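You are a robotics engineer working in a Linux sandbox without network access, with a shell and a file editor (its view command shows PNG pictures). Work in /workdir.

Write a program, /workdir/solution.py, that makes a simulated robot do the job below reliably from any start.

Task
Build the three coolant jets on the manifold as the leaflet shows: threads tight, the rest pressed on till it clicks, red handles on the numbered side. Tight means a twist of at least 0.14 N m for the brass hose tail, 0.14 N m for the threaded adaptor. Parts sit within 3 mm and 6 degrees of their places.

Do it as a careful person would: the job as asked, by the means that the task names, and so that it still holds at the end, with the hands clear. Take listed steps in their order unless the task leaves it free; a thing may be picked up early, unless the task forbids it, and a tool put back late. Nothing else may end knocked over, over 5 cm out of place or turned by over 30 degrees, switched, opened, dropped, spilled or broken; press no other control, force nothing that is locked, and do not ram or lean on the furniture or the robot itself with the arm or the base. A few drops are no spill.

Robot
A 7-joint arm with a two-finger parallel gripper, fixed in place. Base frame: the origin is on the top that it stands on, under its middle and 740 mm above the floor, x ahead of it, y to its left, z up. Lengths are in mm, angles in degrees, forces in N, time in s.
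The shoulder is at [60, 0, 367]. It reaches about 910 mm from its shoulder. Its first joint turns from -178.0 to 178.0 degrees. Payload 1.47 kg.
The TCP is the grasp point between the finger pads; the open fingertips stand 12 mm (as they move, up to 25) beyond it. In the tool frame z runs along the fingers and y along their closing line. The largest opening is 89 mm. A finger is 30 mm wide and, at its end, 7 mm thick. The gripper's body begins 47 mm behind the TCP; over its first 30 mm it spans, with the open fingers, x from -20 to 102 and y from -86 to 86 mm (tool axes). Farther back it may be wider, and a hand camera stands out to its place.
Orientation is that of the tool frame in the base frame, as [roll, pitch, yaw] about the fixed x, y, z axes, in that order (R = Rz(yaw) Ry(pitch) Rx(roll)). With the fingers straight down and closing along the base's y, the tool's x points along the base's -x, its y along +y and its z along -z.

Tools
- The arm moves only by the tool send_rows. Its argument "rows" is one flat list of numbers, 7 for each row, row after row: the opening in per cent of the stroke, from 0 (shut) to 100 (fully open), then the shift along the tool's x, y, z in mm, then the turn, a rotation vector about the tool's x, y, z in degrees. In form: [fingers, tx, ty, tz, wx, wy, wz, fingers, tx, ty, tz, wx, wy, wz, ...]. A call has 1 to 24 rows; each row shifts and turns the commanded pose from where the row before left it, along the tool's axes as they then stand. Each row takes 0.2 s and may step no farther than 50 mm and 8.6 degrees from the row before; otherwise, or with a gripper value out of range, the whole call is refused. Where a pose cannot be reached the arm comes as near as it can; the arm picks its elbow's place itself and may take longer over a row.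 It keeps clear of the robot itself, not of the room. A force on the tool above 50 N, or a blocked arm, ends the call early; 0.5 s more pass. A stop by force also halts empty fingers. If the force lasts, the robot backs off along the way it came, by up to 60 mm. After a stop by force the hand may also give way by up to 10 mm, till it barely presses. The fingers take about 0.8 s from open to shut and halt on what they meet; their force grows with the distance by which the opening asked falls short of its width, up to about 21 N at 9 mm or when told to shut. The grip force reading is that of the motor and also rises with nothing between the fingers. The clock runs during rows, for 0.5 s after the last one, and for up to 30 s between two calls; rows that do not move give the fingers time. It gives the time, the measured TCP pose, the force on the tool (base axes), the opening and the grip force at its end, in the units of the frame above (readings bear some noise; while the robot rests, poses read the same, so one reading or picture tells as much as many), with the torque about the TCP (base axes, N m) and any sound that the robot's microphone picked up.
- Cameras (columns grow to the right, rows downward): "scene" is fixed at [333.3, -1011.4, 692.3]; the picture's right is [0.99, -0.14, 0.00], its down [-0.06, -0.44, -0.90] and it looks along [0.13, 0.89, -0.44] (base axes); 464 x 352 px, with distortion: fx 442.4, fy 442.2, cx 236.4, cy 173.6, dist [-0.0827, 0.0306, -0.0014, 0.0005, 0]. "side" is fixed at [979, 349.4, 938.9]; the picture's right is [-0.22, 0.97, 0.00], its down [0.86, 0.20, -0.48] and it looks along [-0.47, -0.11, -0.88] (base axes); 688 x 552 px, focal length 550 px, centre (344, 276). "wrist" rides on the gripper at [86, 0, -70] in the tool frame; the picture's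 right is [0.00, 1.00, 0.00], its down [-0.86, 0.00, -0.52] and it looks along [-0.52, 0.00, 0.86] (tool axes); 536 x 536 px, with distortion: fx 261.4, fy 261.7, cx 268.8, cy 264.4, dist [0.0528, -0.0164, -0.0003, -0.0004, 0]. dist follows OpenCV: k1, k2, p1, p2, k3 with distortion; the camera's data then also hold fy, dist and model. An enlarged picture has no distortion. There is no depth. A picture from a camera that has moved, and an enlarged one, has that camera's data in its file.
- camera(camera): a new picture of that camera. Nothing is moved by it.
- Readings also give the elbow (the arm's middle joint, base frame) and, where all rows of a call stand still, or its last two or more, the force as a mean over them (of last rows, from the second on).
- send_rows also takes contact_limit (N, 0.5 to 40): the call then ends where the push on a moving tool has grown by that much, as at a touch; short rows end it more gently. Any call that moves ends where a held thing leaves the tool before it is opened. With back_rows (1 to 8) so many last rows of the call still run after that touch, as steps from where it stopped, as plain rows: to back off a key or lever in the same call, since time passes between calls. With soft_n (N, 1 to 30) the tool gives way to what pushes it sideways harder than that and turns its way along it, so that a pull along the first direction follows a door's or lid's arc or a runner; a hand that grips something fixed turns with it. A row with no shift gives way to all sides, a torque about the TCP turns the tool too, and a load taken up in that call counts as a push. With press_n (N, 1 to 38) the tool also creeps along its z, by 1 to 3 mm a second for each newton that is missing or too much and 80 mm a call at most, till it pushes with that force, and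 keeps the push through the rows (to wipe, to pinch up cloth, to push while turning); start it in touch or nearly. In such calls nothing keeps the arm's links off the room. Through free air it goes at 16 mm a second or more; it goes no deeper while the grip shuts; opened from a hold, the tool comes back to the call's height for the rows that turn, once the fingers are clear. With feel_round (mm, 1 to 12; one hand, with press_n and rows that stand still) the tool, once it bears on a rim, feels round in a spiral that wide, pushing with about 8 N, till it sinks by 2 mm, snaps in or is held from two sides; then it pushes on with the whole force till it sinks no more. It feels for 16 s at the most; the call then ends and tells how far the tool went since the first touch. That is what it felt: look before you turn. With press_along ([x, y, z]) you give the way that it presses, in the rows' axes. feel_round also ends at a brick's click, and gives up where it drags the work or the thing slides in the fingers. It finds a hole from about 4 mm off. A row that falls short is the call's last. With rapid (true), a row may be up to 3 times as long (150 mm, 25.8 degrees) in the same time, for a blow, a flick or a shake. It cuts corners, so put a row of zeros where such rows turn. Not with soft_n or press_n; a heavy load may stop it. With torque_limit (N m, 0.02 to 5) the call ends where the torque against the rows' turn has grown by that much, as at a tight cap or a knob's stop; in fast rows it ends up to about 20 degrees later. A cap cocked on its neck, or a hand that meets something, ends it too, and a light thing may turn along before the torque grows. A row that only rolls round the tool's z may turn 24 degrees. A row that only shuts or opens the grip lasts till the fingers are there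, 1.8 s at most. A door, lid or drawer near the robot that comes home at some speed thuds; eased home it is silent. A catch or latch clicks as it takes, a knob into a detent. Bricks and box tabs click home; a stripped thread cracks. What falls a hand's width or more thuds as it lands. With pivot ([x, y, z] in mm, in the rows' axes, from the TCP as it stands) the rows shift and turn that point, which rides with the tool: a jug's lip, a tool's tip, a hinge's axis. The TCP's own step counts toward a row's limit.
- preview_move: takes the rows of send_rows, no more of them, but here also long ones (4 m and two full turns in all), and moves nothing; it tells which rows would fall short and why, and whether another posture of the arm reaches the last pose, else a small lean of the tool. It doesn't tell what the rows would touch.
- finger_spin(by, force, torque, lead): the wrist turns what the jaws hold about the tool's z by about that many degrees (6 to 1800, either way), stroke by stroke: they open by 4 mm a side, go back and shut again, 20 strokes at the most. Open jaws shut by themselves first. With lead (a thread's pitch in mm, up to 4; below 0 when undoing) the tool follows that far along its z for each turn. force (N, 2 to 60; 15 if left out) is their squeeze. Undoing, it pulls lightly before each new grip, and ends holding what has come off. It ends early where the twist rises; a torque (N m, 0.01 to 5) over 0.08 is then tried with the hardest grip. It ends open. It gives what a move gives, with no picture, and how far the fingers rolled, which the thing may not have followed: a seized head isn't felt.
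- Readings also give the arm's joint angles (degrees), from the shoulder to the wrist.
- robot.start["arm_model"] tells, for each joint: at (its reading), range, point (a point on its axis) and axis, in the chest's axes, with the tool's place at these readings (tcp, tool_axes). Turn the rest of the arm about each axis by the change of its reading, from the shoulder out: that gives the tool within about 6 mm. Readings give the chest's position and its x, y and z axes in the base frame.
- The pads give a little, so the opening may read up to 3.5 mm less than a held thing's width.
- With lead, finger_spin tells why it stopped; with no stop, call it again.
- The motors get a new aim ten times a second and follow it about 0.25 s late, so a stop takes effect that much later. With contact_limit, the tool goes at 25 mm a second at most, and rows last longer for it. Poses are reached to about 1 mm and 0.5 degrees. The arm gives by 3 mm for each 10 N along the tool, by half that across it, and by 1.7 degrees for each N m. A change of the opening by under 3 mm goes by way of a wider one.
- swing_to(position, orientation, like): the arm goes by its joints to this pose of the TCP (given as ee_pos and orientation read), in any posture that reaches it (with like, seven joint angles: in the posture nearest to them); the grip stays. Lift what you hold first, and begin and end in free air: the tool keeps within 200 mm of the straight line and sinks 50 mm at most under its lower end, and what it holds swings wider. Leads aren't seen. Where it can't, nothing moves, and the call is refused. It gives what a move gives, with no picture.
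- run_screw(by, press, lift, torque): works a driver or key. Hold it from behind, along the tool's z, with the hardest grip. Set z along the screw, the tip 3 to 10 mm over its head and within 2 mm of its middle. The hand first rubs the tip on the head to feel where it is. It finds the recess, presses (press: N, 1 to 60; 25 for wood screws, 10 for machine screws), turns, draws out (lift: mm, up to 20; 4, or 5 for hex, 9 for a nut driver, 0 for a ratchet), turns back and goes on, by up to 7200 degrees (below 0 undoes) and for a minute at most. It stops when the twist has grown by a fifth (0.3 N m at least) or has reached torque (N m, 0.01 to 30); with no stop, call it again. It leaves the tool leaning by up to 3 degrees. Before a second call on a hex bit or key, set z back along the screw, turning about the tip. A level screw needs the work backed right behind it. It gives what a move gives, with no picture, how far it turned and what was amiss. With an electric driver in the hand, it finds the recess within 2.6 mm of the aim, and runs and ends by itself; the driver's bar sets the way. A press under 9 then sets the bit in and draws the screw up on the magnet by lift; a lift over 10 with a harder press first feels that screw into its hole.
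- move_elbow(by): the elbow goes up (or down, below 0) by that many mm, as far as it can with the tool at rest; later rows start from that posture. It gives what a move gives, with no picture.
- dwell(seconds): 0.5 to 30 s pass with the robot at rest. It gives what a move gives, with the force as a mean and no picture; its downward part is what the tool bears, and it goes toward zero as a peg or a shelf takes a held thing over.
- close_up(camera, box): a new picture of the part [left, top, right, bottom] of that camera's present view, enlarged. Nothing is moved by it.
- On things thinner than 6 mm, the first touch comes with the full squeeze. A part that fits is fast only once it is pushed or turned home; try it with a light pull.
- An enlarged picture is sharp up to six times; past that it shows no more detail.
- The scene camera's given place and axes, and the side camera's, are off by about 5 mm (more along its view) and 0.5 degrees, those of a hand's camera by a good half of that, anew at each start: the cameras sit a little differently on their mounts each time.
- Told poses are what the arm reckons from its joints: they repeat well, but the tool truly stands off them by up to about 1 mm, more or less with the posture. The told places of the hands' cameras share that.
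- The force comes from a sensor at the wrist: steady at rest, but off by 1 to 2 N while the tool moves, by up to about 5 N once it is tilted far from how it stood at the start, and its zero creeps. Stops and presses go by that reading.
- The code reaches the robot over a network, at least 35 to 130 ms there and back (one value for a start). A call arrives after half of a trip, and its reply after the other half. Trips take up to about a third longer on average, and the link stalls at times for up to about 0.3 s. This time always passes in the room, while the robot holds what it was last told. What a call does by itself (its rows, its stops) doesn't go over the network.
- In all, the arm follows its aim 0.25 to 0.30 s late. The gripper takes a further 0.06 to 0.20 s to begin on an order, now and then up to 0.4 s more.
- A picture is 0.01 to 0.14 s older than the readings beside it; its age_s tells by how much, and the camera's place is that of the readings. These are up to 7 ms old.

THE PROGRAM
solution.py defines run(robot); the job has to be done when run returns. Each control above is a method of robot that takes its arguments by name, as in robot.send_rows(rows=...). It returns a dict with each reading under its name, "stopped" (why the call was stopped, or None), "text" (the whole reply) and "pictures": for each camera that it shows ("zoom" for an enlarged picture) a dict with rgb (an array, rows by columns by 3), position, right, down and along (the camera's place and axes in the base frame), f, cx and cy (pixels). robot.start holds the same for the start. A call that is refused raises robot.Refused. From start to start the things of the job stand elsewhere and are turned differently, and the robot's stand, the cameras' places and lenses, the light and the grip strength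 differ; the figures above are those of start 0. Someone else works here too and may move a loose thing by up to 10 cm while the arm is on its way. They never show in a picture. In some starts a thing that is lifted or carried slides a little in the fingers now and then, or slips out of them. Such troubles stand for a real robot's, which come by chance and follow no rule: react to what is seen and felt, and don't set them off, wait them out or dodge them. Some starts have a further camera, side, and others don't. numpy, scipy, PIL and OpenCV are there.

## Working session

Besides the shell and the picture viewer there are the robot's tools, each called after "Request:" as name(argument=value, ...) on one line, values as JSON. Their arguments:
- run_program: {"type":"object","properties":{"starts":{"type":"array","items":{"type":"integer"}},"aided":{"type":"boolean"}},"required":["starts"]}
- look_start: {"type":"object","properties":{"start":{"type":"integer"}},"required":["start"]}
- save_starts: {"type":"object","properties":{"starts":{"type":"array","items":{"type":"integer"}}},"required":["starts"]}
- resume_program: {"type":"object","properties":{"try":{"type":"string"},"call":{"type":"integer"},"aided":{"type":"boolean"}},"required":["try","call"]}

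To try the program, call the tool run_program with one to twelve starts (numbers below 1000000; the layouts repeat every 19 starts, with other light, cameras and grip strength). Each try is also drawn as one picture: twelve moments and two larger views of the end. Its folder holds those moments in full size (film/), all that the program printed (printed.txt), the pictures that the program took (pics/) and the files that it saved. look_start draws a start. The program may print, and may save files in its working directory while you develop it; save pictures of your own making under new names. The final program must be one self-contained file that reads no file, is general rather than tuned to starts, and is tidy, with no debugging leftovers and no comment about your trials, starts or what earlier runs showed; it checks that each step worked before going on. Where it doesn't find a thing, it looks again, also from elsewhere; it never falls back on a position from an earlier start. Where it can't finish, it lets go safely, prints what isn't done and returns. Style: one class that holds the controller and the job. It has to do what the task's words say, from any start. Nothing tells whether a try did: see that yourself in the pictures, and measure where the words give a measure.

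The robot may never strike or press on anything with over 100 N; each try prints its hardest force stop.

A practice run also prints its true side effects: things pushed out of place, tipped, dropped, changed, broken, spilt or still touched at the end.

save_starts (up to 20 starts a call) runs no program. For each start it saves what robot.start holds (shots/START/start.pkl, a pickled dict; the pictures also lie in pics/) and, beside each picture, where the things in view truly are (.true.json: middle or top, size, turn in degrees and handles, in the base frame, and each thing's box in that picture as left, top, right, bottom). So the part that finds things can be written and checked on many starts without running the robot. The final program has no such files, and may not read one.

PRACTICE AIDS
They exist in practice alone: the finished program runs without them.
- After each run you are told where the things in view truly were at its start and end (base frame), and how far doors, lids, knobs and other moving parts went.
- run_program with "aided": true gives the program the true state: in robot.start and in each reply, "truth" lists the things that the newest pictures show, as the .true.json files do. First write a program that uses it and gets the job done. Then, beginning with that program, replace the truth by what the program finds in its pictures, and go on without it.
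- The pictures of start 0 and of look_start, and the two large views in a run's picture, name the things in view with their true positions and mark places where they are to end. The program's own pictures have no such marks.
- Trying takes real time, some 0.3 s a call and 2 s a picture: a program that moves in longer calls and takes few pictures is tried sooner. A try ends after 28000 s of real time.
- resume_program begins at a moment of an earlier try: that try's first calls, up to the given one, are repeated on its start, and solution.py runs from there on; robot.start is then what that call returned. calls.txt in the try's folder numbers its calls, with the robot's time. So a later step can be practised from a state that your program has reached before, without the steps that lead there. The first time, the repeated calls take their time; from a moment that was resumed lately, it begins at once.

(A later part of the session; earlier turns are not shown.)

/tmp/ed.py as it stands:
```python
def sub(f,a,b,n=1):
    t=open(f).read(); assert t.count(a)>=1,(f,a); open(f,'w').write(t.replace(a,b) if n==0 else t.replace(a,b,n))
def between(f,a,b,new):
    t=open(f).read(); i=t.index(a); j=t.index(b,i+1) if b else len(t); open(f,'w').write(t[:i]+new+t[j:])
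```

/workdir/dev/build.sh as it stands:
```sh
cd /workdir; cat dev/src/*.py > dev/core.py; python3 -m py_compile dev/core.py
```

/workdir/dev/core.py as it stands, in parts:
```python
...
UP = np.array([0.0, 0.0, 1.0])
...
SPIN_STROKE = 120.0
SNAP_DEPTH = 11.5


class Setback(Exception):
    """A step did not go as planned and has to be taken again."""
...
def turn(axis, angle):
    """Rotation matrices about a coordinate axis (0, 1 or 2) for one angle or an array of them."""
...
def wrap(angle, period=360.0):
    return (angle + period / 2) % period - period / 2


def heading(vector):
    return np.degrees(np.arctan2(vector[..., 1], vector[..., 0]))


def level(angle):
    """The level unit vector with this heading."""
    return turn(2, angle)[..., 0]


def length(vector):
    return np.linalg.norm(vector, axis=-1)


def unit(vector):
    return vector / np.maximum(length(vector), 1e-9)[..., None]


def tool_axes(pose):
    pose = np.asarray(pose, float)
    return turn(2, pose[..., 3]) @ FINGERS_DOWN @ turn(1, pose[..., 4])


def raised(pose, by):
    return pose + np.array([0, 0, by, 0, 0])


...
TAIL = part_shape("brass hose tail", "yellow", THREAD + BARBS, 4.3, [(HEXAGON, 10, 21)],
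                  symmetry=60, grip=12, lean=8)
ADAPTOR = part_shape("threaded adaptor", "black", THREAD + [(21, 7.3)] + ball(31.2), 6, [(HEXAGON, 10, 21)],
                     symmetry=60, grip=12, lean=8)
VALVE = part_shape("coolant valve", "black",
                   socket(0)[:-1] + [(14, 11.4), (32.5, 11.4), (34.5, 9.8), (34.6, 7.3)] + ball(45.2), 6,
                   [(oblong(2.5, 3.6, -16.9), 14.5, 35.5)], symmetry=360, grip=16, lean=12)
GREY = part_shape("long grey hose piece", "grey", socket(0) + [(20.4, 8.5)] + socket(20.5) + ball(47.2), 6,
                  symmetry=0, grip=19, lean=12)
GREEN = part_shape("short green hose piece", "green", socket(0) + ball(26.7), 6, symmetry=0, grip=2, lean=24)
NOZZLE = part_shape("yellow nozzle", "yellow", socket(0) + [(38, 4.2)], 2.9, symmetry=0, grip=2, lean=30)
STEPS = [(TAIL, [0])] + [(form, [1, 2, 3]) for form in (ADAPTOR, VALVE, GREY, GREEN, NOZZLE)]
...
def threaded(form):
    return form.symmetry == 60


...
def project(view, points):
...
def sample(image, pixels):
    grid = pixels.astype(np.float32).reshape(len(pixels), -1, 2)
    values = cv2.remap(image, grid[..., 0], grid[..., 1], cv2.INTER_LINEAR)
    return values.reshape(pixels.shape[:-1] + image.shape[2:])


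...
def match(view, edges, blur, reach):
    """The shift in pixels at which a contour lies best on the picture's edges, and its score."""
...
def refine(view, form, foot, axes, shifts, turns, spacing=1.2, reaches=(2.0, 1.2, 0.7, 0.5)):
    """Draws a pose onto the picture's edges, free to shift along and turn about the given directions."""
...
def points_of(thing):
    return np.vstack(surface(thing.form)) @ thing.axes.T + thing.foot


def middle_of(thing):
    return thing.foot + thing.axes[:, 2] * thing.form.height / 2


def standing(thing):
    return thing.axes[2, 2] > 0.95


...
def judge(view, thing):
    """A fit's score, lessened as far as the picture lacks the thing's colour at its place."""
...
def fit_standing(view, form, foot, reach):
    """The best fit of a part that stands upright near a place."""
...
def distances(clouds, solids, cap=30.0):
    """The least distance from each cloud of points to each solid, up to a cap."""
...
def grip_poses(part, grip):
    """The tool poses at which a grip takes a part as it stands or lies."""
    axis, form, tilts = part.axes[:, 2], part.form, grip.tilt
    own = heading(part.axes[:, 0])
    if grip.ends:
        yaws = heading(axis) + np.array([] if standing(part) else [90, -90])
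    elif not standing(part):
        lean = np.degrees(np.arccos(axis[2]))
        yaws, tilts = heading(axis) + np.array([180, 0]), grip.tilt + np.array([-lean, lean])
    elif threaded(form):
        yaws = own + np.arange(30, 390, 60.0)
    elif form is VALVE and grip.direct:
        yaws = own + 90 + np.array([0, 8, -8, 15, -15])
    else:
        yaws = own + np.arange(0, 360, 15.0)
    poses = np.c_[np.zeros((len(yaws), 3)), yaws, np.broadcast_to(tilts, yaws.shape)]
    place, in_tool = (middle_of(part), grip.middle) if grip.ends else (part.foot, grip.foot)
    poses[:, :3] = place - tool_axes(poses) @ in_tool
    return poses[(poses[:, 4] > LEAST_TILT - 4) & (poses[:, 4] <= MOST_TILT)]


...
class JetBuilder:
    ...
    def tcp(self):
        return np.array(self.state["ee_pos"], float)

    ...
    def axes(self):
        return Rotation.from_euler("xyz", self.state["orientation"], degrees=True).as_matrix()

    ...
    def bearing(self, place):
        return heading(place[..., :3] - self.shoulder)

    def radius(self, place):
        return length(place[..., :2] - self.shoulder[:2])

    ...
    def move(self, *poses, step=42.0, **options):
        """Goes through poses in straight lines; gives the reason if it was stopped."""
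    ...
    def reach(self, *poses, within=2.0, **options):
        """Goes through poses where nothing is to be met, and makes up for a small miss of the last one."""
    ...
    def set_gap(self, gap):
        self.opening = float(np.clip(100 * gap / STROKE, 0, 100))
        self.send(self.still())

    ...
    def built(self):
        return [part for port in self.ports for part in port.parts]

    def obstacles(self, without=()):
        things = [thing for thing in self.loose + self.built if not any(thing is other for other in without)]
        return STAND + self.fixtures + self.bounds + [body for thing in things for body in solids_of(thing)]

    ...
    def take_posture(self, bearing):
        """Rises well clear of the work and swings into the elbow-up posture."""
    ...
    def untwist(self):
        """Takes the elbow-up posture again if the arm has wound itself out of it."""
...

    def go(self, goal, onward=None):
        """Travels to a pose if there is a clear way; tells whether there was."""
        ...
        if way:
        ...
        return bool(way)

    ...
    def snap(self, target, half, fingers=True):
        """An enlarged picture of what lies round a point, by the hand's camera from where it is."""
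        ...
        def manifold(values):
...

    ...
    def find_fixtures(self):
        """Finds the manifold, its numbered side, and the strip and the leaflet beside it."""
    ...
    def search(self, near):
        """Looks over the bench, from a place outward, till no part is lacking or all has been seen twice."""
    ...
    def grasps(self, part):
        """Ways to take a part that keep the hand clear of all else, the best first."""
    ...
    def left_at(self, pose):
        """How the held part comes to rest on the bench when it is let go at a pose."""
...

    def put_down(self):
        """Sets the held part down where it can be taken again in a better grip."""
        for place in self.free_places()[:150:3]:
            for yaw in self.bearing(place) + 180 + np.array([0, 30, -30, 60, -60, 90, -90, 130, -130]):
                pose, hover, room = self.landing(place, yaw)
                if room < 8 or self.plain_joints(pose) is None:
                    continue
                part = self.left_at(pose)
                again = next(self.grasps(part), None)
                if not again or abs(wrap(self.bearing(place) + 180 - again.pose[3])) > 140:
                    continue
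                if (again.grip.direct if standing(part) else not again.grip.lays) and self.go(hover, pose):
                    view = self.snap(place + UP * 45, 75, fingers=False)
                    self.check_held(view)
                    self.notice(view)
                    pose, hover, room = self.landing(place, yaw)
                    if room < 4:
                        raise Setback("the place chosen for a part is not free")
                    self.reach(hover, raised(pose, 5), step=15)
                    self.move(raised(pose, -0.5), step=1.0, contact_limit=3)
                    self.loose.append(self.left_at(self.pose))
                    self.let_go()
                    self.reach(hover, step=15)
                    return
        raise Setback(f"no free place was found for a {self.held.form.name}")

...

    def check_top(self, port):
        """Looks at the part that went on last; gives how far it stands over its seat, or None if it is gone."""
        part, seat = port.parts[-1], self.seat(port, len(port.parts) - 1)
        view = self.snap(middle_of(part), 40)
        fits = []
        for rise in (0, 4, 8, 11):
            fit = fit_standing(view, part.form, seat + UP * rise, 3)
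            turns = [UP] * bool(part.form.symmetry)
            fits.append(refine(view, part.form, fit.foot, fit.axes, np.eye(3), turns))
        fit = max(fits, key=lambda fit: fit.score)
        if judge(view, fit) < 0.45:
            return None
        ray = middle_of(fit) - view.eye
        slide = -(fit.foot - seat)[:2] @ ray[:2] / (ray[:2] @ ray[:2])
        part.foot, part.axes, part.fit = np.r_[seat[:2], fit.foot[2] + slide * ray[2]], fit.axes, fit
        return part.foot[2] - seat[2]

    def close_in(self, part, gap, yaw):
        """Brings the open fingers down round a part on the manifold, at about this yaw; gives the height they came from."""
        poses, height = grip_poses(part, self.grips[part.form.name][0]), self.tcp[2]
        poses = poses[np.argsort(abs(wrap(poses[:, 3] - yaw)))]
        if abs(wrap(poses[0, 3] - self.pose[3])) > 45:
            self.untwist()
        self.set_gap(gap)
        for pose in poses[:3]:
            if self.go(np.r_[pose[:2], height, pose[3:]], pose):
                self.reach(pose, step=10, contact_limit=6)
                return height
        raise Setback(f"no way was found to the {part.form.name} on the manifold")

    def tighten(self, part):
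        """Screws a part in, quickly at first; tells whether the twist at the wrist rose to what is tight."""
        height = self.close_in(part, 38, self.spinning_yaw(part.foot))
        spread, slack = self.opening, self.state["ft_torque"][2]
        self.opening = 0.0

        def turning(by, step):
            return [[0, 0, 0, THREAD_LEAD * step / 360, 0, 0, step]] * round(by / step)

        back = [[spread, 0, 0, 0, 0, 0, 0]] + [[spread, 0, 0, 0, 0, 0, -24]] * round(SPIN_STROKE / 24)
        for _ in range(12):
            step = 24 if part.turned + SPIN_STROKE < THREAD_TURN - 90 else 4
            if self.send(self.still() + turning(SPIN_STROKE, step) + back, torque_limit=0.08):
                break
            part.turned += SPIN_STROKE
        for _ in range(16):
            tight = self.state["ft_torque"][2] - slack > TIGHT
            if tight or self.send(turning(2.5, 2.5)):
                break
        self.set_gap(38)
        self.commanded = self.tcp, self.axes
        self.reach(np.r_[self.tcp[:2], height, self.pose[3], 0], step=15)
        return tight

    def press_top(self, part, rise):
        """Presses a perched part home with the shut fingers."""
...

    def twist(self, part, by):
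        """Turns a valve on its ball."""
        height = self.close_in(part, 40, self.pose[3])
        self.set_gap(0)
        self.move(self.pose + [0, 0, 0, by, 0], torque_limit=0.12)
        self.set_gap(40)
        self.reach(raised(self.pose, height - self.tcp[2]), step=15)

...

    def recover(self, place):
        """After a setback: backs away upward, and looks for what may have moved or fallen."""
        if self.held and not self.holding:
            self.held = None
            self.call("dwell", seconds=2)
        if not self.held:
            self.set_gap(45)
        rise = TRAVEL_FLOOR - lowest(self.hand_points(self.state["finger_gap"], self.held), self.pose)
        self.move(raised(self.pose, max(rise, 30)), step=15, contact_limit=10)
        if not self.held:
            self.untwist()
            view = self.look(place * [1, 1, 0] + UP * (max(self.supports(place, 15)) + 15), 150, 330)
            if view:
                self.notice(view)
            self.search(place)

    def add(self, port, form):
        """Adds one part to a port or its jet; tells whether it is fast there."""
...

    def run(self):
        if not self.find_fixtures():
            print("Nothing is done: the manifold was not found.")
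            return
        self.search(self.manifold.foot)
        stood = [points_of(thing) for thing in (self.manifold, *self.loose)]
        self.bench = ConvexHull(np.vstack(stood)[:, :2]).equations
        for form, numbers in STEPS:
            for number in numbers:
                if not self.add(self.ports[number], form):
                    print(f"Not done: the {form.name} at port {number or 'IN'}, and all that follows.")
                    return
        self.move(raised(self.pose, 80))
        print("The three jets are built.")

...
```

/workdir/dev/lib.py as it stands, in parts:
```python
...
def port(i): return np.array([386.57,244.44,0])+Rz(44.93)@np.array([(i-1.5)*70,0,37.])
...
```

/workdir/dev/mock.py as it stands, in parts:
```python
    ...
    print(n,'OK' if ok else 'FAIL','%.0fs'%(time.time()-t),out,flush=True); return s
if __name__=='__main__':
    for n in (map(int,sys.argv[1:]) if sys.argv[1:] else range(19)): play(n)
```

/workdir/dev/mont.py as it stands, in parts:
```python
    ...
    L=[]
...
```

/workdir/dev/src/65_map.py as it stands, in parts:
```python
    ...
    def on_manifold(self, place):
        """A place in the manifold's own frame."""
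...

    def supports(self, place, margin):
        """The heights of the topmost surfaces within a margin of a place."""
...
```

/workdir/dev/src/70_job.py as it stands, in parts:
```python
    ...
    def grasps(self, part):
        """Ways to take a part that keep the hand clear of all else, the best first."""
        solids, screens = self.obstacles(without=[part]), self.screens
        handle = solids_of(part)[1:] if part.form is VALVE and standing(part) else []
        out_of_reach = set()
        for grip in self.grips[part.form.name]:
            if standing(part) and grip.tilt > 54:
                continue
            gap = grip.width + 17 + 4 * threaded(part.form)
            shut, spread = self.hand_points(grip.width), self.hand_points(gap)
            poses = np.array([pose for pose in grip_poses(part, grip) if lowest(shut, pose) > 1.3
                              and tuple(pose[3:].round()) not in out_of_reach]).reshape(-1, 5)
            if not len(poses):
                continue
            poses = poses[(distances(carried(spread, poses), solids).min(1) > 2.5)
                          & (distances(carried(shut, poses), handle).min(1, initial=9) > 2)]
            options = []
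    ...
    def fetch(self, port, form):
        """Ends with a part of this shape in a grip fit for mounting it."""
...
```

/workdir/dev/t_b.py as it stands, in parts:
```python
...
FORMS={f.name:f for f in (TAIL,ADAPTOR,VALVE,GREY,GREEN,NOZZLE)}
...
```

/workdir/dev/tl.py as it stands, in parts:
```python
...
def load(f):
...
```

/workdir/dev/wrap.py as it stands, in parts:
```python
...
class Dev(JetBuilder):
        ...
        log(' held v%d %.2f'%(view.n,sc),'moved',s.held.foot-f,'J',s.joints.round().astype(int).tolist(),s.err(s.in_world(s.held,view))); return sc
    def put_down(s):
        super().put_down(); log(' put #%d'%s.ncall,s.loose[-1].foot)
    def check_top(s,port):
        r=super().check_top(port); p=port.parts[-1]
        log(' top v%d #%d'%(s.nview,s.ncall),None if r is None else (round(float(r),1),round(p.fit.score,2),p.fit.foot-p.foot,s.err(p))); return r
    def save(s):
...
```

```bash
cd /workdir/runs; grep -E "^ top|^==|>>>" 016_start51/log.txt | cut -c1-200; sed -n '/== long grey hose piece 1/,/== long grey hose piece 2/p' 016_start49/log.txt | cut -c1-250; head -c 1500 016_start49/calls.txt
```

```text
== brass hose tail 0 #30 t=65 real=97
 top v12 #49 (4.5, 0.92, array([-0.4, -0.1, -0.6]), 'err [0.  0.3 0.8] yaw 27/146.0 tilt 0.0/0')
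 top v13 #56 (0.7, 0.84, array([ 0.2,  0.2, -0.4]), 'err [0.  0.3 1. ] yaw 27/147.0 tilt 0.0/0')
== threaded adaptor 1 #56 t=180 real=201
 top v16 #75 (4.9, 0.77, array([-0.3, -0. , -0.4]), 'err [0.1 0.3 1.1] yaw 27/147.0 tilt 0.0/0')
 top v17 #82 (0.5, 0.87, array([ 0. , -0.1,  0.1]), 'err [0.1 0.3 0.7] yaw 27/147.0 tilt 0.0/0')
== threaded adaptor 2 #82 t=287 real=304
>>> Trying again, as the fingers did not close on the threaded adaptor.
 top v23 #120 (4.8, 0.82, array([-0.1,  0. , -0.2]), 'err [0.1 0.3 1.1] yaw 26/86.0 tilt 0.0/0')
 top v24 #127 (0.4, 0.85, array([ 0. , -0.2,  0.3]), 'err [0.1 0.3 0.6] yaw 29/89.0 tilt 0.0/0')
== threaded adaptor 3 #127 t=438 real=448
 top v27 #146 (5.0, 0.83, array([-0.1, -0. , -0.2]), 'err [0.1 0.3 1.2] yaw 27/87.0 tilt 0.0/0')
 top v28 #153 (0.2, 0.85, array([-0. , -0.3,  0.4]), 'err [0.1 0.3 0.5] yaw 27/87.0 tilt 0.0/0')
== coolant valve 1 #153 t=543 real=550
 top v31 #172 (-0.1, 0.8, array([ 0.9, -0.1,  1.6]), 'err [-0.4  0.3  0.2] yaw 89/89.0 tilt 0.0/0')
== coolant valve 2 #172 t=576 real=588
 top v34 #191 (1.0, 0.81, array([0.6, 0.2, 0.9]), 'err [-0.4  0.3  1.2] yaw 90/90.0 tilt 0.0/0')
== coolant valve 3 #191 t=612 real=624
>>> Trying again, as the coolant valve slipped out of the fingers.
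 top v41 #244 (0.3, 0.78, array([-1.1, -0.3,  1.8]), 'err [-0.4  1.3  0.5] yaw 89/83.0 tilt 0.0/0')
== long grey hose piece 1 #244 t=702 real=734
 top v44 #262 (0.1, 0.81, array([1.1, 0.2, 1.8]), 'err [0.1 0.3 0.4] yaw 0/176.0 tilt 0.0/0')
== long grey hose piece 2 #262 t=732 real=767
>>> Trying again, as a long grey hose piece is no longer where it was.
>>> Trying again, as a long grey hose piece is no longer where it was.
>>> Trying again, as a long grey hose piece is no longer where it was.
>>> Trying again, as a long grey hose piece is no longer where it was.
 top v55 #317 (0.8, 0.82, array([1.2, 0.1, 2. ]), 'err [0.1 0.3 1.1] yaw 0/71.0 tilt 0.0/0')
== long grey hose piece 3 #317 t=833 real=890
>>> Trying again, as a long grey hose piece is no longer where it was.
>>> Trying again, as a long grey hose piece is no longer where it was.
 top v62 #351 (0.7, 0.78, array([ 0.7, -0.1,  1.3]), 'err [0.1 0.3 0.9] yaw 0/97.0 tilt 0.0/0')
== short green hose piece 1 #351 t=889 real=958
 top v67 #385 (0.6, 0.93, array([ 0.8, -0.1,  1.3]), 'err [0.1 0.3 0.6] yaw 0/35.0 tilt 0.0/0')
== short green hose piece 2 #385 t=955 real=1043
>>> Trying again, as the short green hose piece slipped out of the fingers.
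 top v72 #420 (0.6, 0.93, array([ 0.8, -0.1,  1.4]), 'err [0.1 0.3 0.6] yaw 0/-38.0 tilt 0.0/0')
== short green hose piece 3 #420 t=1017 real=1120
 top v78 #461 (0.9, 0.93, array([ 0.7, -0.2,  1.2]), 'err [0.1 0.3 0.9] yaw 0/55.0 tilt 0.0/0')
== yellow nozzle 1 #461 t=1086 real=1205
 top v81 #483 (0.1, 0.76, array([ 2.2, -0.3,  3.5]), 'err [0.1 0.3 0.6] yaw 0/-48.0 tilt 0.0/2')
== yellow nozzle 2 #483 t=1120 real=1245
 top v86 #516 (1.2, 0.95, array([0.7, 0.1, 1.2]), 'err [0.1 0.3 0.7] yaw 0/28.0 tilt 0.0/0')
== yellow nozzle 3 #516 t=1174 real=1317
 top v91 #551 (0.6, 0.96, array([ 0.7, -0.1,  1.2]), 'err [0.1 0.3 0.1] yaw 0/-140.0 tilt 0.0/0')
>>> The three jets are built.
== long grey hose piece 1 #234 t=701 real=734
 pick v43 #243 [520.9 -44.7  -0. ] 0.71 err [ 0.9 -0.7  0.2] yaw 0/-119.0 tilt 0.0/0 | pose [90.  0.] gt 0 direct gap 25.6 foot [-0.4 -0.  43.8]
 held v44 0.78 moved [ 0.4 -0.3 -0.3] J [-20, -3, 4, 150, 0, 33, 74] err [ 1.2 -0.7  0.4] yaw -0/-120.0 tilt 0.5/0
   #249 send_r [410.2, -100.3, 134.1] [-0.8, -1.5, 2.8] 25.6 ['heard: snap']
 top v45 #253 (0.6, 0.77, array([ 0.1, -0.7,  1.2]), 'err [ 0.6 -0.7  0.8] yaw 0/-120.0 tilt 0.0/0')
== long grey hose piece 2 #253 t=726 real=764
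1 4.1 s send_rows
2 7.2 s swing_to
3 7.3 s preview_move
4 9.9 s send_rows
5 10.0 s close_up
6 11.6 s preview_move
7 16.6 s send_rows
8 16.7 s close_up
9 16.8 s preview_move
10 19.0 s send_rows
11 19.1 s close_up
12 19.2 s preview_move
13 24.6 s send_rows
14 26.6 s send_rows
15 26.7 s close_up
16 26.8 s preview_move
17 29.1 s send_rows
18 29.1 s close_up
19 30.1 s preview_move
20 35.7 s send_rows
21 37.7 s send_rows
22 37.8 s close_up
23 39.4 s preview_move
24 41.4 s send_rows
25 41.5 s close_up
26 51.3 s preview_move
27 55.5 s send_rows
28 55.6 s close_up
29 59.7 s preview_move
30 62.0 s send_rows
31 62.0 s close_up
32 64.8 s preview_move
33 70.2 s send_rows
34 71.7 s send_rows
35 71.7 s close_up
36 80.1 s preview_move
37 85.5 s send_rows
38 86.3 s send_rows
39 86.4 s close_up
40 94.0 s preview_move
41 96.8 s send_rows
42 96.9 s close_up
43 106.9 s preview_move
44 112.3 s send_rows
45 113.6 s send_rows
46 113.6 s close_up
47 121.1 s send_rows
48 121.2 s preview_move
49 125.2 s send_rows
50 125.3 s close_up
51 127.6 s preview_move
52 129.0 s send_rows
53 132.5 s send_rows
54 134.3 s send_rows
55 136.3 s send_rows
56 136.3 s preview_move
57 141.8 s send_rows
58 142.6 s send_rows
59 142.7 s close_up
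60 144.2 s send_rows
61 146.3 s send_rows
62 147.4 s send_rows
63 149.2 s send_rows
64 149.3 s close_up
65 151.0 s send_rows
66 151.1 s preview_move
67 152.5 s send_rows
68 155.8 s send_rows
69 226.7 s finger_spin
70 228.5 s send_rows
71 228.6 s close_up
72 230.9 s send_rows
73 233.0
```

```bash
cd /workdir/dev; cat tl.py; cat > t_m.py <<'E'
from t_b import *
import re
np.set_printoptions(precision=1,suppress=True,linewidth=200)
R={}
for run in ('016_start49','016_start50','016_start51'):
    for l in open(f'/workdir/runs/{run}/log.txt'):
        m=re.match(r' top v(\d+)',l)
        if not m: continue
        d=load(f'/workdir/runs/{run}/v%03d.pkl'%int(m[1])); v=d.view
        q=min((q for q in d.built if q),key=lambda q:length(q[-1].foot[:2]-d.target[:2])); p=q[-1]; form=FORMS[p.form]
        if threaded(form): continue
        seat=q[-2].foot+UP*(FORMS[q[-2].form].height-SNAP_DEPTH)
        fit=fit_standing(v,form,seat,3)
        fit=refine(v,form,fit.foot,fit.axes,np.eye(3),np.eye(3)[:2+bool(form.symmetry)])
        joint=fit.foot+fit.axes[:,2]*6.2; ray=unit(joint-v.eye)
        slide=-(joint-seat)[:2]@ray[:2]/(ray[:2]@ray[:2]); off=joint+slide*ray-seat-UP*6.2
        t=min((t for t in d.truth if t['name']==form.name),key=lambda t:length(t['centre']-middle_of(fit)))
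        print(run[-2:],m[1],form.name[:10],'%.2f'%fit.score,'lean',np.degrees(fit.axes[:,2]@v.tool[:,:2]),'off',off@v.tool,'true tilt',t['tilt'])
E
python3 t_m.py
```

```text
import sys; sys.path.insert(0,'/workdir/dev')
from core import *
import pickle,time,glob
from mont import mont
np.set_printoptions(precision=2,suppress=True,linewidth=200)
def load(f):
    d=Record(**pickle.load(open(f,'rb'))); d.view.free=d.view.free.astype(np.float32); return d
def base(view): return (255*(view.rgb[...,::-1]/255.)**.7*(.6+.4*view.free[...,None])).astype(np.uint8).copy()
def draw(view,fit,im=None,col=(0,255,255),sp=None):
    im=base(view) if im is None else im
    for q in contour(view,fit.form,fit.foot,fit.axes,sp or (2 if len(fit.form.profile) else 6)).pixels: cv2.circle(im,tuple((q*16).astype(int)),12,col,-1,cv2.LINE_AA,4)
    return im
49 34 coolant va 0.75 lean [ 0.4 -0. ] off [-0.  -0.1  0. ] true tilt 0
49 37 coolant va 0.74 lean [ 0.2 -0. ] off [-0.  -0.  -0.7] true tilt 0
49 42 coolant va 0.74 lean [ 0.7 -0.2] off [ 0.  -0.1 -0.8] true tilt 0
49 45 long grey  0.78 lean [0.7 0.1] off [ 0.  -0.2 -0.6] true tilt 0
49 48 long grey  0.76 lean [0.6 0. ] off [ 0.  -0.1 -0.9] true tilt 0
49 53 long grey  0.76 lean [0.7 0. ] off [ 0.  -0.1 -0.7] true tilt 0
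49 56 short gree 0.89 lean [0.6 0. ] off [ 0.   0.  -0.8] true tilt 0
49 59 short gree 0.89 lean [ 0.9 -0.1] off [ 0.  -0.2 -0.9] true tilt 0
49 62 short gree 0.89 lean [ 0.9 -0. ] off [ 0.  -0.1 -1.1] true tilt 0
49 65 yellow noz 0.94 lean [-0.  -0.2] off [-0.  -0.2 -1. ] true tilt 0
49 68 yellow noz 0.93 lean [ 0. -0.] off [ 0.  -0.1 -1. ] true tilt 0
49 73 yellow noz 0.93 lean [-0.3  0.1] off [ 0.   0.  -0.3] true tilt 0
50 42 coolant va 0.75 lean [ 0.6 -0.2] off [ 0.  -0.2 -0.1] true tilt 0
50 57 coolant va 0.79 lean [ 0.4 -0.2] off [ 0.   0.  -0.1] true tilt 0
50 61 coolant va 0.78 lean [ 0.9 -0.2] off [ 0.  -0.  -0.2] true tilt 0
50 64 long grey  0.81 lean [ 0.5 -0. ] off [ 0.  -0.1  0.1] true tilt 0
50 69 long grey  0.76 lean [ 1.1 -0. ] off [ 0.  -0.1 -0.4] true tilt 0
50 74 long grey  0.76 lean [ 0.6 -0. ] off [ 0.  -0.2 -0.4] true tilt 0
50 77 short gree 0.91 lean [ 1.4 -0.2] off [ 0.  -0.1 -0.2] true tilt 0
50 82 short gree 0.91 lean [1.1 0. ] off [ 0.  -0.2 -0.6] true tilt 0
50 87 short gree 0.91 lean [ 0.9 -0.1] off [ 0.  -0.2 -0.1] true tilt 0
50 90 yellow noz 0.95 lean [ 0.1 -0.2] off [ 0.  -0.   0.1] true tilt 0
50 93 yellow noz 0.94 lean [0.1 0.2] off [ 0.  -0.2 -0.8] true tilt 0
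50 96 yellow noz 0.94 lean [0.4 1.2] off [-0.  -0.5 -0.2] true tilt 1
51 31 coolant va 0.80 lean [0.8 0.1] off [-0.   0.1  0.2] true tilt 0
51 34 coolant va 0.82 lean [0.2 0. ] off [ 0.  -0.3 -1.1] true tilt 0
51 41 coolant va 0.77 lean [-0.5 -0.2] off [ 0.  -0.4  0.2] true tilt 0
51 44 long grey  0.81 lean [0.5 0.1] off [ 0.  -0.2  0. ] true tilt 0
51 55 long grey  0.81 lean [ 0.5 -0.1] off [ 0.  -0.1 -0.5] true tilt 0
51 62 long grey  0.78 lean [ 0.7 -0.1] off [ 0.   0.1 -0.7] true tilt 0
51 67 short gree 0.93 lean [ 0.9 -0.2] off [ 0.   0.1 -0.6] true tilt 0
51 72 short gree 0.93 lean [1.  0.2] off [ 0.   0.  -0.6] true tilt 0
51 78 short gree 0.93 lean [ 0.9 -0. ] off [ 0.   0.1 -0.9] true tilt 0
51 81 yellow noz 0.95 lean [-1.3 -1.5] off [-0.   0.4  0.7] true tilt 2
51 86 yellow noz 0.95 lean [-0.  -0.2] off [ 0. -0. -1.] true tilt 0
51 91 yellow noz 0.96 lean [-0.1 -0.4] off [-0.   0.1 -0.4] true tilt 0
```

```bash
cd /workdir/dev; cat > t_n.py <<'E'
from t_b import *
ims=[]
for run in sorted(glob.glob('/workdir/runs/011_*'))+['/workdir/runs/016_start49','/workdir/runs/016_start50']:
    m,strip,leaf,err=pickle.load(open(run+'/fix.pkl','rb'))
    best=None
    for f in sorted(glob.glob(run+'/v00[3-7].pkl')):
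        d=load(f)
        if d.half==330: best=d
    if best is None or leaf is None: continue
    x,y=np.meshgrid(np.linspace(-210,210,420),np.linspace(302,0,302))
    P=np.dstack([x,y,0*x])@leaf.axes.T+leaf.foot
    ims.append(cv2.cvtColor(sample(best.view.rgb,project(best.view,P)),cv2.COLOR_RGB2BGR))
print(len(ims))
while len(ims)%4: ims.append(0*ims[0])
cv2.imwrite('/workdir/m1.png',np.vstack([np.hstack(ims[i:i+4]) for i in range(0,len(ims),4)]))
E
python3 t_n.py
```

```text
12
```

View /workdir/m1.png

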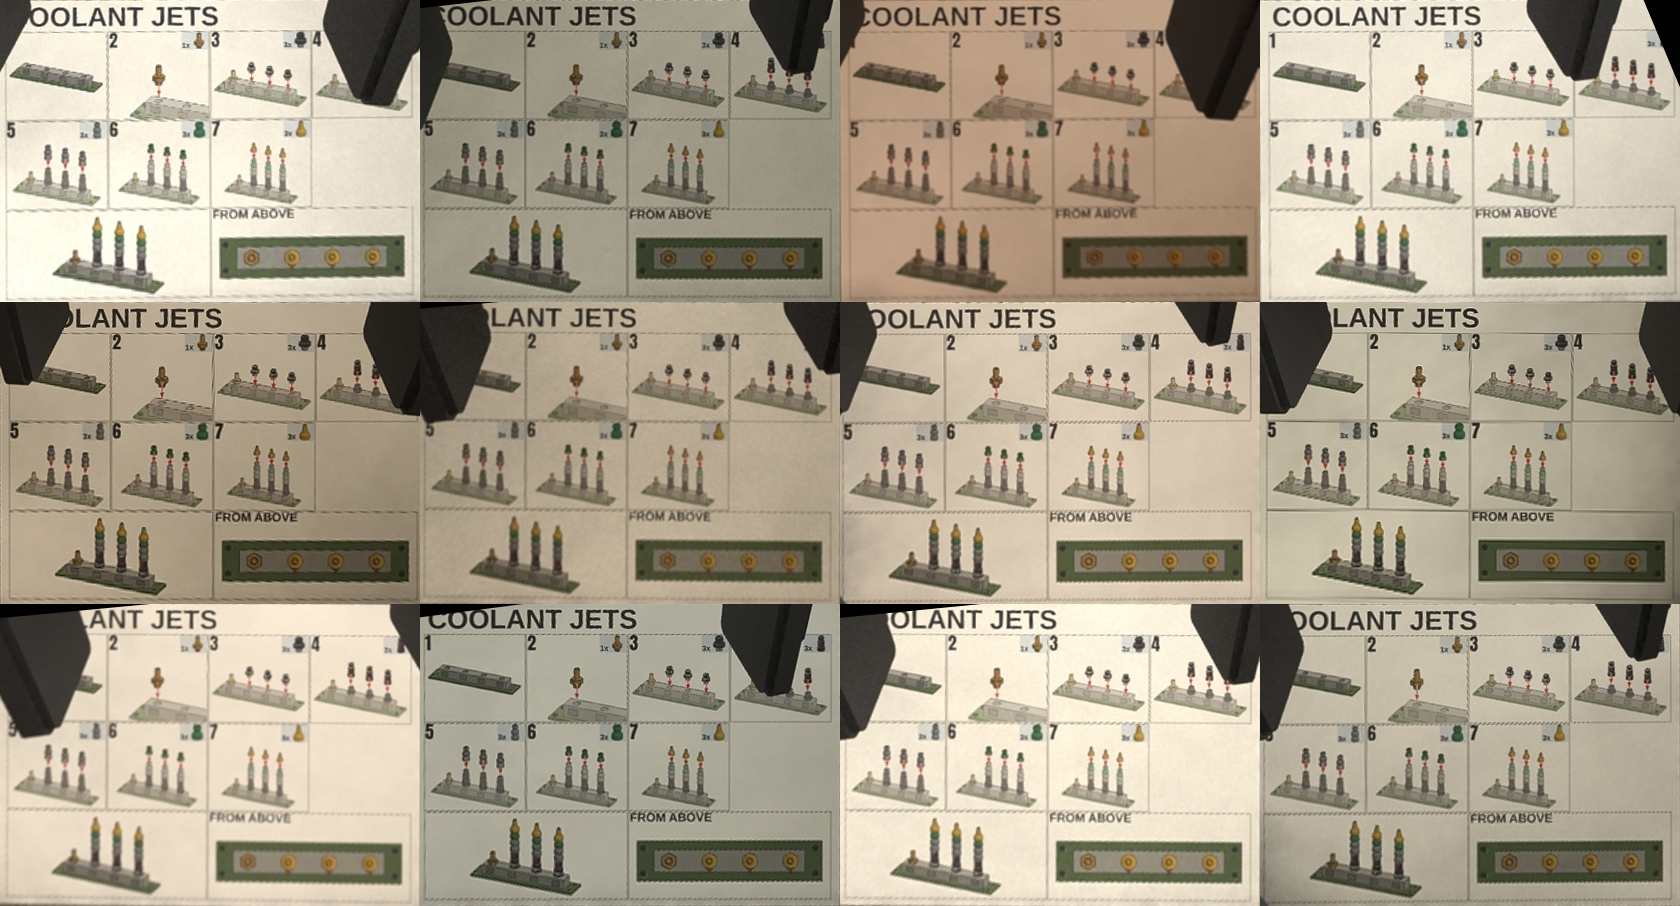

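```bash
cd /workdir
cat > /tmp/e1.py <<'E'
exec(open('/tmp/ed.py').read())
f='dev/src/70_job.py'
between(f,'    def check_top(self, port):','    def tighten(self, part):','''    def check_top(self, port):
        """Looks at the part that went on last and measures its pose; tells whether it is there."""
        part, seat = port.parts[-1], self.seat(port, len(port.parts) - 1)
        view = self.snap(middle_of(part), 40)
        turns = [UP] if threaded(part.form) else np.eye(3)[:2 + bool(part.form.symmetry)]
        fits = []
        for rise in (0, 4, 8, 11):
            fit = fit_standing(view, part.form, seat + UP * rise, 3)
            for _ in range(2):
                fit = refine(view, part.form, fit.foot, fit.axes, np.eye(3), turns)
            fits.append(fit)
        fit = max(fits, key=lambda fit: fit.score)
        if judge(view, fit) < 0.45:
            return False
        joint = fit.foot + fit.axes[:, 2] * JOINT
        ray = joint - view.eye
        part.foot = fit.foot - ray * ((joint - seat)[:2] @ ray[:2]) / (ray[:2] @ ray[:2])
        part.axes, part.score = fit.axes, fit.score
        return True

    def close_in(self, part, gap, yaw):
        """Brings the open fingers down round a part on the manifold, at about this yaw; gives the height they came from."""
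        grip, height = self.grips[part.form.name][0], self.tcp[2]
        poses = grip_poses(part, grip)
        poses = poses[np.argsort(abs(wrap(poses[:, 3] - yaw)))][:3]
        if abs(wrap(poses[0, 3] - self.pose[3])) > 45:
            self.untwist()
        self.set_gap(gap)
        for pose in poses:
            pose[4] = -np.degrees(np.arcsin(part.axes[:, 2] @ level(pose[3])))
            pose[:3] = part.foot - tool_axes(pose) @ grip.foot
            pose[:3] += tool_axes(pose)[:, 1] * (tool_axes(pose)[:, 1] @ (middle_of(part) - pose[:3]))
            if self.go(np.r_[pose[:2], height, pose[3:]], pose):
                self.reach(pose, step=10, contact_limit=6)
                return height
        raise Setback(f"no way was found to the {part.form.name} on the manifold")

''')
between(f,'    def twist(self, part, by):','    def recover(self, place):','''    def straighten(self, part, seat, askew):
        """Takes hold of a part on its ball, brings it upright over its seat, and turns it by so much."""
        way = (middle_of(part) - seat)[:2]
        sideways = min(heading(way) + np.array([90, -90]), key=lambda yaw: abs(wrap(self.bearing(seat) + 180 - yaw)))
        height = self.close_in(part, 42, heading(part.axes[:, 0]) + 90 if part.form is VALVE else sideways)
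        self.set_gap(0)
        pose = np.array([0, 0, 0, self.pose[3] + askew, 0])
        pose[:2] = (seat - tool_axes(pose) @ self.grips[part.form.name][0].foot)[:2]
        pose[2] = self.tcp[2]
        self.move(pose, step=2, contact_limit=12)
        self.set_gap(42)
        self.reach(np.r_[self.tcp[:2], height, self.pose[3:]], step=15)

    def secure(self, port):
        """Checks the part that went on last, and works on it till it is fast, upright and rightly turned."""
        part, seat = port.parts[-1], self.seat(port, len(port.parts) - 1)
        for _ in range(6):
            if not self.check_top(port):
                port.parts.pop()
                raise Setback(f"the {part.form.name} did not stay in its place", port.place)
            rise = part.foot[2] - seat[2]
            askew = wrap(heading(self.manifold.axes[:, 0]) - heading(part.axes[:, 0])) * (part.form is VALVE)
            bent = lean_of(part) > 3.5 or length((middle_of(part) - seat)[:2]) > 2.2
            if threaded(part.form) and not (part.tight and rise < 2):
                part.tight = self.tighten(part)
            elif rise > 3:
                self.press_top(part, rise)
            elif abs(askew) > 3 or bent and not threaded(part.form):
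                self.straighten(part, seat, askew)
            else:
                part.foot, part.axes = seat, turn(2, heading(part.axes[:, 0]))
                return
        raise Setback(f"the {part.form.name} could not be made fast")

''')
between(f,'    def run(self):',None,'''    def withdraw(self):
        """Sets down whatever the fingers still hold, and takes the hand well clear of the work."""
        try:
            if self.held and self.holding:
                self.put_down(anywhere=True)
            self.held = None
            self.set_gap(45)
            self.move(raised(self.pose, 30), step=15, contact_limit=10)
            self.take_posture(self.bearing(self.tcp))
        except Setback as setback:
            print(f"The hand is not clear, as {setback.args[0]}.")

    def build(self):
        """Does the job step by step; gives what is left undone, if anything."""
        if not self.survey():
            return "everything, as the manifold was not found"
        for form, numbers in STEPS:
            for number in numbers:
                if not self.add(self.ports[number], form):
                    return f"the {form.name} at port {number or 'IN'}, and all that follows"
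        return None

    def run(self):
        undone = self.build()
        self.withdraw()
        print(f"Not done: {undone}." if undone else "The three jets are built.")
''')
sub(f,'''    def put_down(self):
        """Sets the held part down where it can be taken again in a better grip."""''','''    def put_down(self, anywhere=False):
        """Sets the held part down where it can be taken again in a better grip, or else on any free place."""''')
sub(f,'''                part = self.left_at(pose)
                again = next(self.grasps(part), None)
                if not again or abs(wrap(self.bearing(place) + 180 - again.pose[3])) > 140:
                    continue
                if (again.grip.direct if standing(part) else not again.grip.lays) and self.go(hover, pose):
''','''                if (anywhere or self.handy(self.left_at(pose))) and self.go(hover, pose):
''')
sub(f,'''    def put_down(self, anywhere=False):''','''    def handy(self, part):
        """Whether a part can be taken for mounting if it stands, or for standing it up if it lies."""
        grasp = next(self.grasps(part), None)
        if grasp is None or abs(wrap(self.bearing(part.foot) + 180 - grasp.pose[3])) > 140:
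            return False
        return grasp.grip.direct if standing(part) else not grasp.grip.lays

    def put_down(self, anywhere=False):''')
sub('dev/src/10_head.py','SNAP_DEPTH = 11.5\n','SNAP_DEPTH = 11.5\nJOINT = 6.2\n')
sub('dev/src/35_parts.py','''def standing(thing):
    return thing.axes[2, 2] > 0.95
''','''def lean_of(thing):
    return np.degrees(np.arccos(np.clip(thing.axes[2, 2], -1, 1)))


def standing(thing):
    return lean_of(thing) < 18
''')
sub('dev/src/40_arm.py','''        lean = np.degrees(np.arccos(axis[2]))
        yaws, tilts = heading(axis) + np.array([180, 0]), grip.tilt + np.array([-lean, lean])
''','''        yaws, tilts = heading(axis) + np.array([180, 0]), grip.tilt + np.array([-1, 1]) * lean_of(part)
''')
g='dev/src/65_map.py'
open(g,'a').write('''
    def survey(self):
        """Finds the fixed things and the parts, and from them how far the bench surely reaches."""
        for _ in range(3):
            try:
                if self.manifold or self.find_fixtures():
                    self.search(self.manifold.foot)
                    stood = [points_of(thing) for thing in (self.manifold, self.strip, *self.loose) if thing]
                    self.bench = ConvexHull(np.vstack(stood)[:, :2]).equations
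                    return True
            except Setback as setback:
                print(f"Looking again, as {setback.args[0]}.")
        return False
''')
w='dev/wrap.py'
sub(w,'''        super().put_down(); log''','''        super().put_down(**k); log''')
sub(w,'def put_down(s):','def put_down(s,**k):')
sub(w,"None if r is None else (round(float(r),1),round(p.fit.score,2),p.fit.foot-p.foot,s.err(p))","r and (round(p.score,2),p.foot-s.seat(port,len(port.parts)-1),s.err(p))")
E
python3 /tmp/e1.py; sh dev/build.sh; grep -n "def survey" -A16 dev/core.py | head -30
```

```text
1263:    def survey(self):
1264-        """Finds the fixed things and the parts, and from them how far the bench surely reaches."""
1265-        for _ in range(3):
1266-            try:
1267-                if self.manifold or self.find_fixtures():
1268-                    self.search(self.manifold.foot)
1269-                    stood = [points_of(thing) for thing in (self.manifold, self.strip, *self.loose) if thing]
1270-                    self.bench = ConvexHull(np.vstack(stood)[:, :2]).equations
1271-                    return True
1272-            except Setback as setback:
1273-                print(f"Looking again, as {setback.args[0]}.")
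1274-        return False
1275-
1276-    # Picking up and putting down
1277-
1278-    @staticmethod
1279-    def in_world(held, view):
```

```bash
cd /workdir; cat > /tmp/e2.py <<'E'
exec(open('/tmp/ed.py').read())
f='dev/src/70_job.py'
sub(f,'pose[4] = -np.degrees(np.arcsin','pose[4] = np.degrees(np.arcsin')
sub(f,'''            self.take_posture(self.bearing(self.tcp))
        except''','''            self.go(raised(self.pose, 70))
        except''')
sub(f,'gap = grip.width + 17 + 4 * threaded(part.form)','gap = grip.width + 17 + 4 * threaded(part.form) + 10 * (part.form is VALVE and not standing(part))')
sub('dev/src/65_map.py','if self.manifold or self.find_fixtures():','if self.bounds or self.find_fixtures():')
E
python3 /tmp/e2.py; sh dev/build.sh; cd dev; cat > mc.py <<'E'
# Monte-Carlo: a part lies somewhere; can fetch() end in a direct grip?
from mock import *
LEAN={TAIL.name:92,ADAPTOR.name:90,VALVE.name:93,GREY.name:90,GREEN.name:99.6,NOZZLE.name:106}
def lay(s,p,at,yaw,rng):
    p.axes=turn(2,yaw)@turn(1,LEAN[p.form.name])@turn(2,rng.choice([-31,211]) if p.form is VALVE else 30 if threaded(p.form) else 0)
    p.foot=at-p.axes[:,2]*p.form.height/2; p.foot[2]+=max(s.supports(at,0.1))-points_of(p)[:,2].min()
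class M(Mock):
    def left_at(s,pose):
        p=super().left_at(pose)
        return p
    def put_down(s,**k):
        super().put_down(**k); p=s.loose[-1]
        if not standing(p): lay(s,p,middle_of(p)*[1,1,0],heading(p.axes[:,2]),s.rng)
def trial(seed,show=False):
    rng=np.random.default_rng(seed); n=int(rng.integers(19)); s=M(n); s.rng=rng; s.notes=[]
    k=int(rng.integers(16)); steps=[(f,i) for f,ks in STEPS for i in ks]
    for f,i in steps[:k]:
        port=s.ports[i]; p=min((q for q in s.loose if q.form is f),key=lambda q:length(q.foot-port.place)); s.loose=[q for q in s.loose if q is not p]
        port.parts.append(Record(form=f,foot=s.seat(port,len(port.parts)),axes=s.manifold.axes))
    f,i=steps[k]; port=s.ports[i]; alike=sorted((q for q in s.loose if q.form is f),key=lambda q:length(q.foot-port.place)); p=alike[0]
    origin=p.foot.copy()
    for _ in range(200):
        at=(origin+(port.place-origin)*rng.choice([0,rng.random()])+rng.normal(0,25,3))*[1,1,0]; lay(s,p,at,rng.random()*360,rng)
        if distances(points_of(p)[None]+UP*.2,[b for b in s.obstacles(without=[p])]).min()>0.1 and len(s.supports(at,12))==1: break
    for q in alike[1:]: q.form=Record(**vars(q.form))
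    p.yaw=wrap(heading(p.axes[:,2])-s.bearing(at)); tag='%d L%d %s r%.0f rel%.0f man%s'%(seed,n,f.name[-10:],s.radius(at),p.yaw,s.on_manifold(middle_of(p)).round())
    if show: return s,port,f,p
    t=time.time()
    try: s.fetch(port,f); r='OK'
    except Setback as e: r='FAIL '+e.args[0]
    print(tag,r,'%.0fs'%(time.time()-t),[' '.join(x.split()[-4:-1]) for x in s.notes],flush=True)
if __name__=='__main__':
    for seed in (range(*map(int,sys.argv[1].split(':'))) if ':' in sys.argv[1] else map(int,sys.argv[1:])): trial(seed)
E
export OMP_NUM_THREADS=1 OPENBLAS_NUM_THREADS=1; timeout 500 python3 mc.py 0:80:2 > /tmp/mc0.txt 2>&1 & timeout 500 python3 mc.py 1:80:2 > /tmp/mc1.txt 2>&1; wait; cat /tmp/mc0.txt /tmp/mc1.txt | cut -c1-200
```

```text
0 L16 hose piece r520 rel-96 man[ -23. -158.   12.] OK 1s ['r522 gt-34 t65', '']
2 L15 lant valve r226 rel59 man[-162.  134.   12.] OK 7s ['r214 gt-12 t-12', 'r464 gt78 t-15']
4 L13 low nozzle r199 rel-24 man[208.   9.   9.] FAIL no way was found to take a yellow nozzle 0s []
6 L8 hose piece r350 rel-123 man[-124.  -55.   13.] OK 4s ['r365 gt54 t-36', '']
8 L13 lant valve r745 rel-122 man[-380.   10.   12.] OK 0s ['r759 gt-34 t59', '']
10 L14 low nozzle r689 rel-95 man[283.  11.   9.] OK 1s ['r691 gt86 t-20']
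12 L11 lant valve r475 rel74 man[   4. -178.   12.] OK 0s ['r469 gt-34 t59', '']
14 L2 low nozzle r346 rel-65 man[-62.  76.   9.] OK 7s ['r339 gt125 t19', '', 'r297 gt86 t-20']
16 L10 hose piece r237 rel-23 man[-360.  -12.   13.] OK 2s ['r213 gt54 t-36']
18 L16 lant valve r407 rel13 man[-80. -55.  12.] FAIL no way was found to take a coolant valve 1s []
20 L16 lant valve r581 rel158 man[  67. -151.   12.] OK 0s ['r604 gt-34 t59', '']
22 L14 lant valve r224 rel-2 man[-237.   37.   12.] OK 3s ['r198 gt54 t-39']
24 L7 lant valve r355 rel-51 man[-215. -117.   12.] OK 2s ['r340 gt74 t-19']
26 L16 hose piece r465 rel-82 man[-133. -176.   13.] OK 2s ['r462 gt-24 t66', '']
28 L12 low nozzle r429 rel-176 man[ -30. -228.    9.] FAIL no way was found to take a yellow nozzle 0s []
30 L2 ed adaptor r672 rel131 man[268.  47.  14.] OK 2s ['r684 gt0 t0', 'r636 gt60 t-30', '']
32 L16 ed adaptor r687 rel14 man[233. -86.  14.] OK 1s ['r670 gt0 t0', 'r638 gt-24 t66']
34 L1  hose tail r290 rel-39 man[-211.  -65.   14.] OK 1s ['r272 gt60 t-32', '']
36 L7 ed adaptor r672 rel121 man[243. -18.  14.] OK 0s ['r682 gt-42 t48', '']
38 L4 hose piece r299 rel-9 man[-146.  -82.   13.] OK 1s ['r273 gt54 t-36']
40 L10 hose piece r504 rel-174 man[110.  93.  12.] FAIL no free place was found for a short green hose piece 15s ['r519 gt78 t-21']
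42 L1 hose piece r659 rel-107 man[ 200. -110.   12.] OK 7s ['r664 gt0 t0', 'r578 gt78 t-21']
44 L12 ed adaptor r197 rel142 man[-197.  -67.   14.] OK 8s ['r211 gt-12 t-12', 'r417 gt74 t-16']
46 L9 low nozzle r572 rel-119 man[159.  66.   9.] OK 1s ['r582 gt125 t19', '', 'r612 gt90 t-16']
48 L2 lant valve r340 rel-154 man[-263. -122.   12.] OK 10s ['r362 gt54 t-39', '']
50 L14 hose piece r511 rel41 man[111.  56.  12.] OK 1s ['r499 gt54 t-45', '']
52 L18 hose piece r139 rel140 man[-289.   12.   13.] OK 9s ['r160 gt-34 t-34', 'r293 gt54 t-36']
54 L5 ed adaptor r657 rel-103 man[258.  26.  14.] OK 0s ['r661 gt-34 t56', '']
56 L6 hose piece r625 rel-135 man[250.  23.  12.] OK 1s ['r637 gt-42 t57', '']
58 L9 lant valve r307 rel31 man[-193.  -26.   12.] OK 2s ['r286 gt66 t-27']
60 L3 lant valve r518 rel41 man[ -82. -212.   12.] OK 1s ['r500 gt-42 t51', '']
62 L8 hose piece r387 rel179 man[-260. -203.   13.] OK 1s ['r413 gt-42 t48']
64 L9 low nozzle r676 rel23 man[ 201. -113.    9.] OK 1s ['r659 gt106 t0', 'r617 gt90 t-16', '']
66 L17 low nozzle r449 rel164 man[ 60. -48.   9.] FAIL no way was found to take a yellow nozzle 0s []
68 L9 hose piece r314 rel101 man[-211.  -49.   13.] OK 2s ['r320 gt54 t-36']
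70 L12 lant valve r229 rel78 man[-198. -115.   12.] OK 11s ['r225 gt0 t0', 'r421 gt78 t-15']
72 L18 low nozzle r644 rel90 man[241.  -5.   9.] OK 1s ['r644 gt86 t-20', '']
74 L3 low nozzle r602 rel30 man[134. -85.   9.] OK 1s ['r586 gt86 t-20']
76 L10 hose piece r741 rel-134 man[301. -78.  12.] OK 1s ['r752 gt-34 t65', '']
78 L13 lant valve r745 rel-154 man[-338. -131.   12.] OK 0s ['r767 gt-34 t59', '']
1 L8 hose piece r284 rel-52 man[-238.  -75.   13.] OK 1s ['r269 gt60 t-30']
3 L15 ed adaptor r428 rel-168 man[40. 55. 14.] OK 2s ['r446 gt0 t0', 'r527 gt-42 t48']
5 L12 hose piece r788 rel115 man[ 418. -118.   12.] OK 2s ['r795 gt24 t24', 'r587 gt78 t-21', '']
7 L17 hose piece r431 rel-87 man[35. 92. 12.] OK 3s ['r430 gt0 t0', 'r327 gt86 t-13', '']
9 L8 low nozzle r597 rel-93 man[193. 133.   9.] OK 2s ['r599 gt86 t-20', '']
11 L2 ed adaptor r511 rel60 man[ 37. -91.  26.] OK 0s ['r503 gt-34 t56', '']
13 L17 low nozzle r590 rel-143 man[203.  39.   9.] OK 1s ['r605 gt90 t-16', '']
15 L17 hose piece r739 rel-105 man[352.  46.  12.] OK 1s ['r743 gt12 t12', 'r634 gt78 t-21', '']
17 L14 low nozzle r321 rel-115 man[-85.  77.   9.] OK 3s ['r329 gt86 t-20']
19 L11 lant valve r142 rel-1 man[-358.  -49.   12.] OK 3s ['r117 gt54 t-39', 'r320 gt0 t0']
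21 L5 hose piece r857 rel163 man[472.  62.  12.] OK 1s ['r872 gt-34 t65', '']
23 L0 hose piece r655 rel28 man[250.  48.  12.] OK 2s ['r641 gt86 t-13', '']
25 L9 ed adaptor r598 rel13 man[176.  31.  14.] OK 1s ['r580 gt66 t-24']
27 L0 hose piece r661 rel26 man[253. -16.  12.] FAIL no free place was found for a short green hose piece 12s ['r647 gt86 t-13']
29 L17  hose tail r333 rel175 man[-106. -181.   14.] OK 1s ['r356 gt0 t0', '', 'r564 gt-42 t50', '']
31 L10 low nozzle r735 rel43 man[295. -77.   9.] OK 1s ['r722 gt125 t19', '', 'r624 gt90 t-16']
33 L16 hose piece r440 rel-41 man[ -81. -102.   25.] OK 3s ['r420 gt-24 t66', '']
35 L1 lant valve r216 rel-18 man[-226.   30.   12.] OK 1s ['r192 gt74 t-19', '']
37 L3 hose piece r609 rel3 man[203.  92.  12.] OK 1s ['r593 gt78 t-21']
39 L18 hose piece r317 rel38 man[-115.  -47.   13.] OK 6s ['r296 gt0 t0', 'r300 gt70 t-20']
41 L12 low nozzle r495 rel152 man[131. -57.   9.] FAIL no way was found to take a yellow nozzle 0s []
43 L9 hose piece r341 rel-24 man[-67. 116.  12.] OK 1s ['r327 gt82 t-17']
45 L17 hose piece r207 rel-50 man[-274. -174.   13.] OK 1s ['r191 gt54 t-36', '']
47 L1 hose piece r516 rel30 man[110. 132.  12.] OK 1s ['r503 gt78 t-21']
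49 L0 lant valve r262 rel-90 man[-191.  -97.   12.] OK 2s ['r263 gt0 t0', '', 'r295 gt54 t-39']
51 L7 low nozzle r745 rel-150 man[336.  61.   9.] OK 1s ['r760 gt86 t-20']
53 L14  hose tail r265 rel140 man[-149.   75.   14.] OK 1s ['r283 gt66 t-26']
55 L18 low nozzle r644 rel-137 man[231. -55.   9.] OK 1s ['r658 gt86 t-20', '']
57 L1 hose piece r426 rel153 man[-5.  6. 48.] FAIL no way was found to take a short green hose piece 2s []
59 L14 hose piece r295 rel-35 man[-277.  -66.   13.] OK 1s ['r274 gt54 t-36']
61 L8 lant valve r544 rel49 man[  30. -171.   12.] OK 0s ['r528 gt-42 t51', '']
63 L8 hose piece r344 rel177 man[-167.  -93.   13.] OK 5s ['r370 gt0 t0', '', 'r334 gt74 t-16']
65 L3  hose tail r610 rel46 man[  96. -161.   14.] FAIL no free place was found for a brass hose tail 1s ['r594 gt66 t-26']
67 L14 lant valve r178 rel-153 man[-393.   35.   12.] FAIL no way was found to take a coolant valve 0s []
69 L1 hose piece r339 rel128 man[-192. -114.   13.] OK 2s ['r356 gt54 t-36']
71 L18 lant valve r188 rel71 man[-205.   96.   12.] OK 6s ['r181 gt-12 t-12', 'r594 gt74 t-19', '']
73 L15 hose piece r506 rel91 man[  53. -152.   13.] OK 6s ['r508 gt66 t-24', '']
75 L12 ed adaptor r583 rel-53 man[ 202. -128.   14.] OK 1s ['r573 gt60 t-30', '']
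77 L1 hose piece r652 rel119 man[ 192. -111.   12.] OK 7s ['r660 gt0 t0', 'r578 gt90 t-9']
79 L2 low nozzle r608 rel124 man[164. -61.   9.] OK 1s ['r618 gt106 t0', 'r616 gt90 t-16', '']
```

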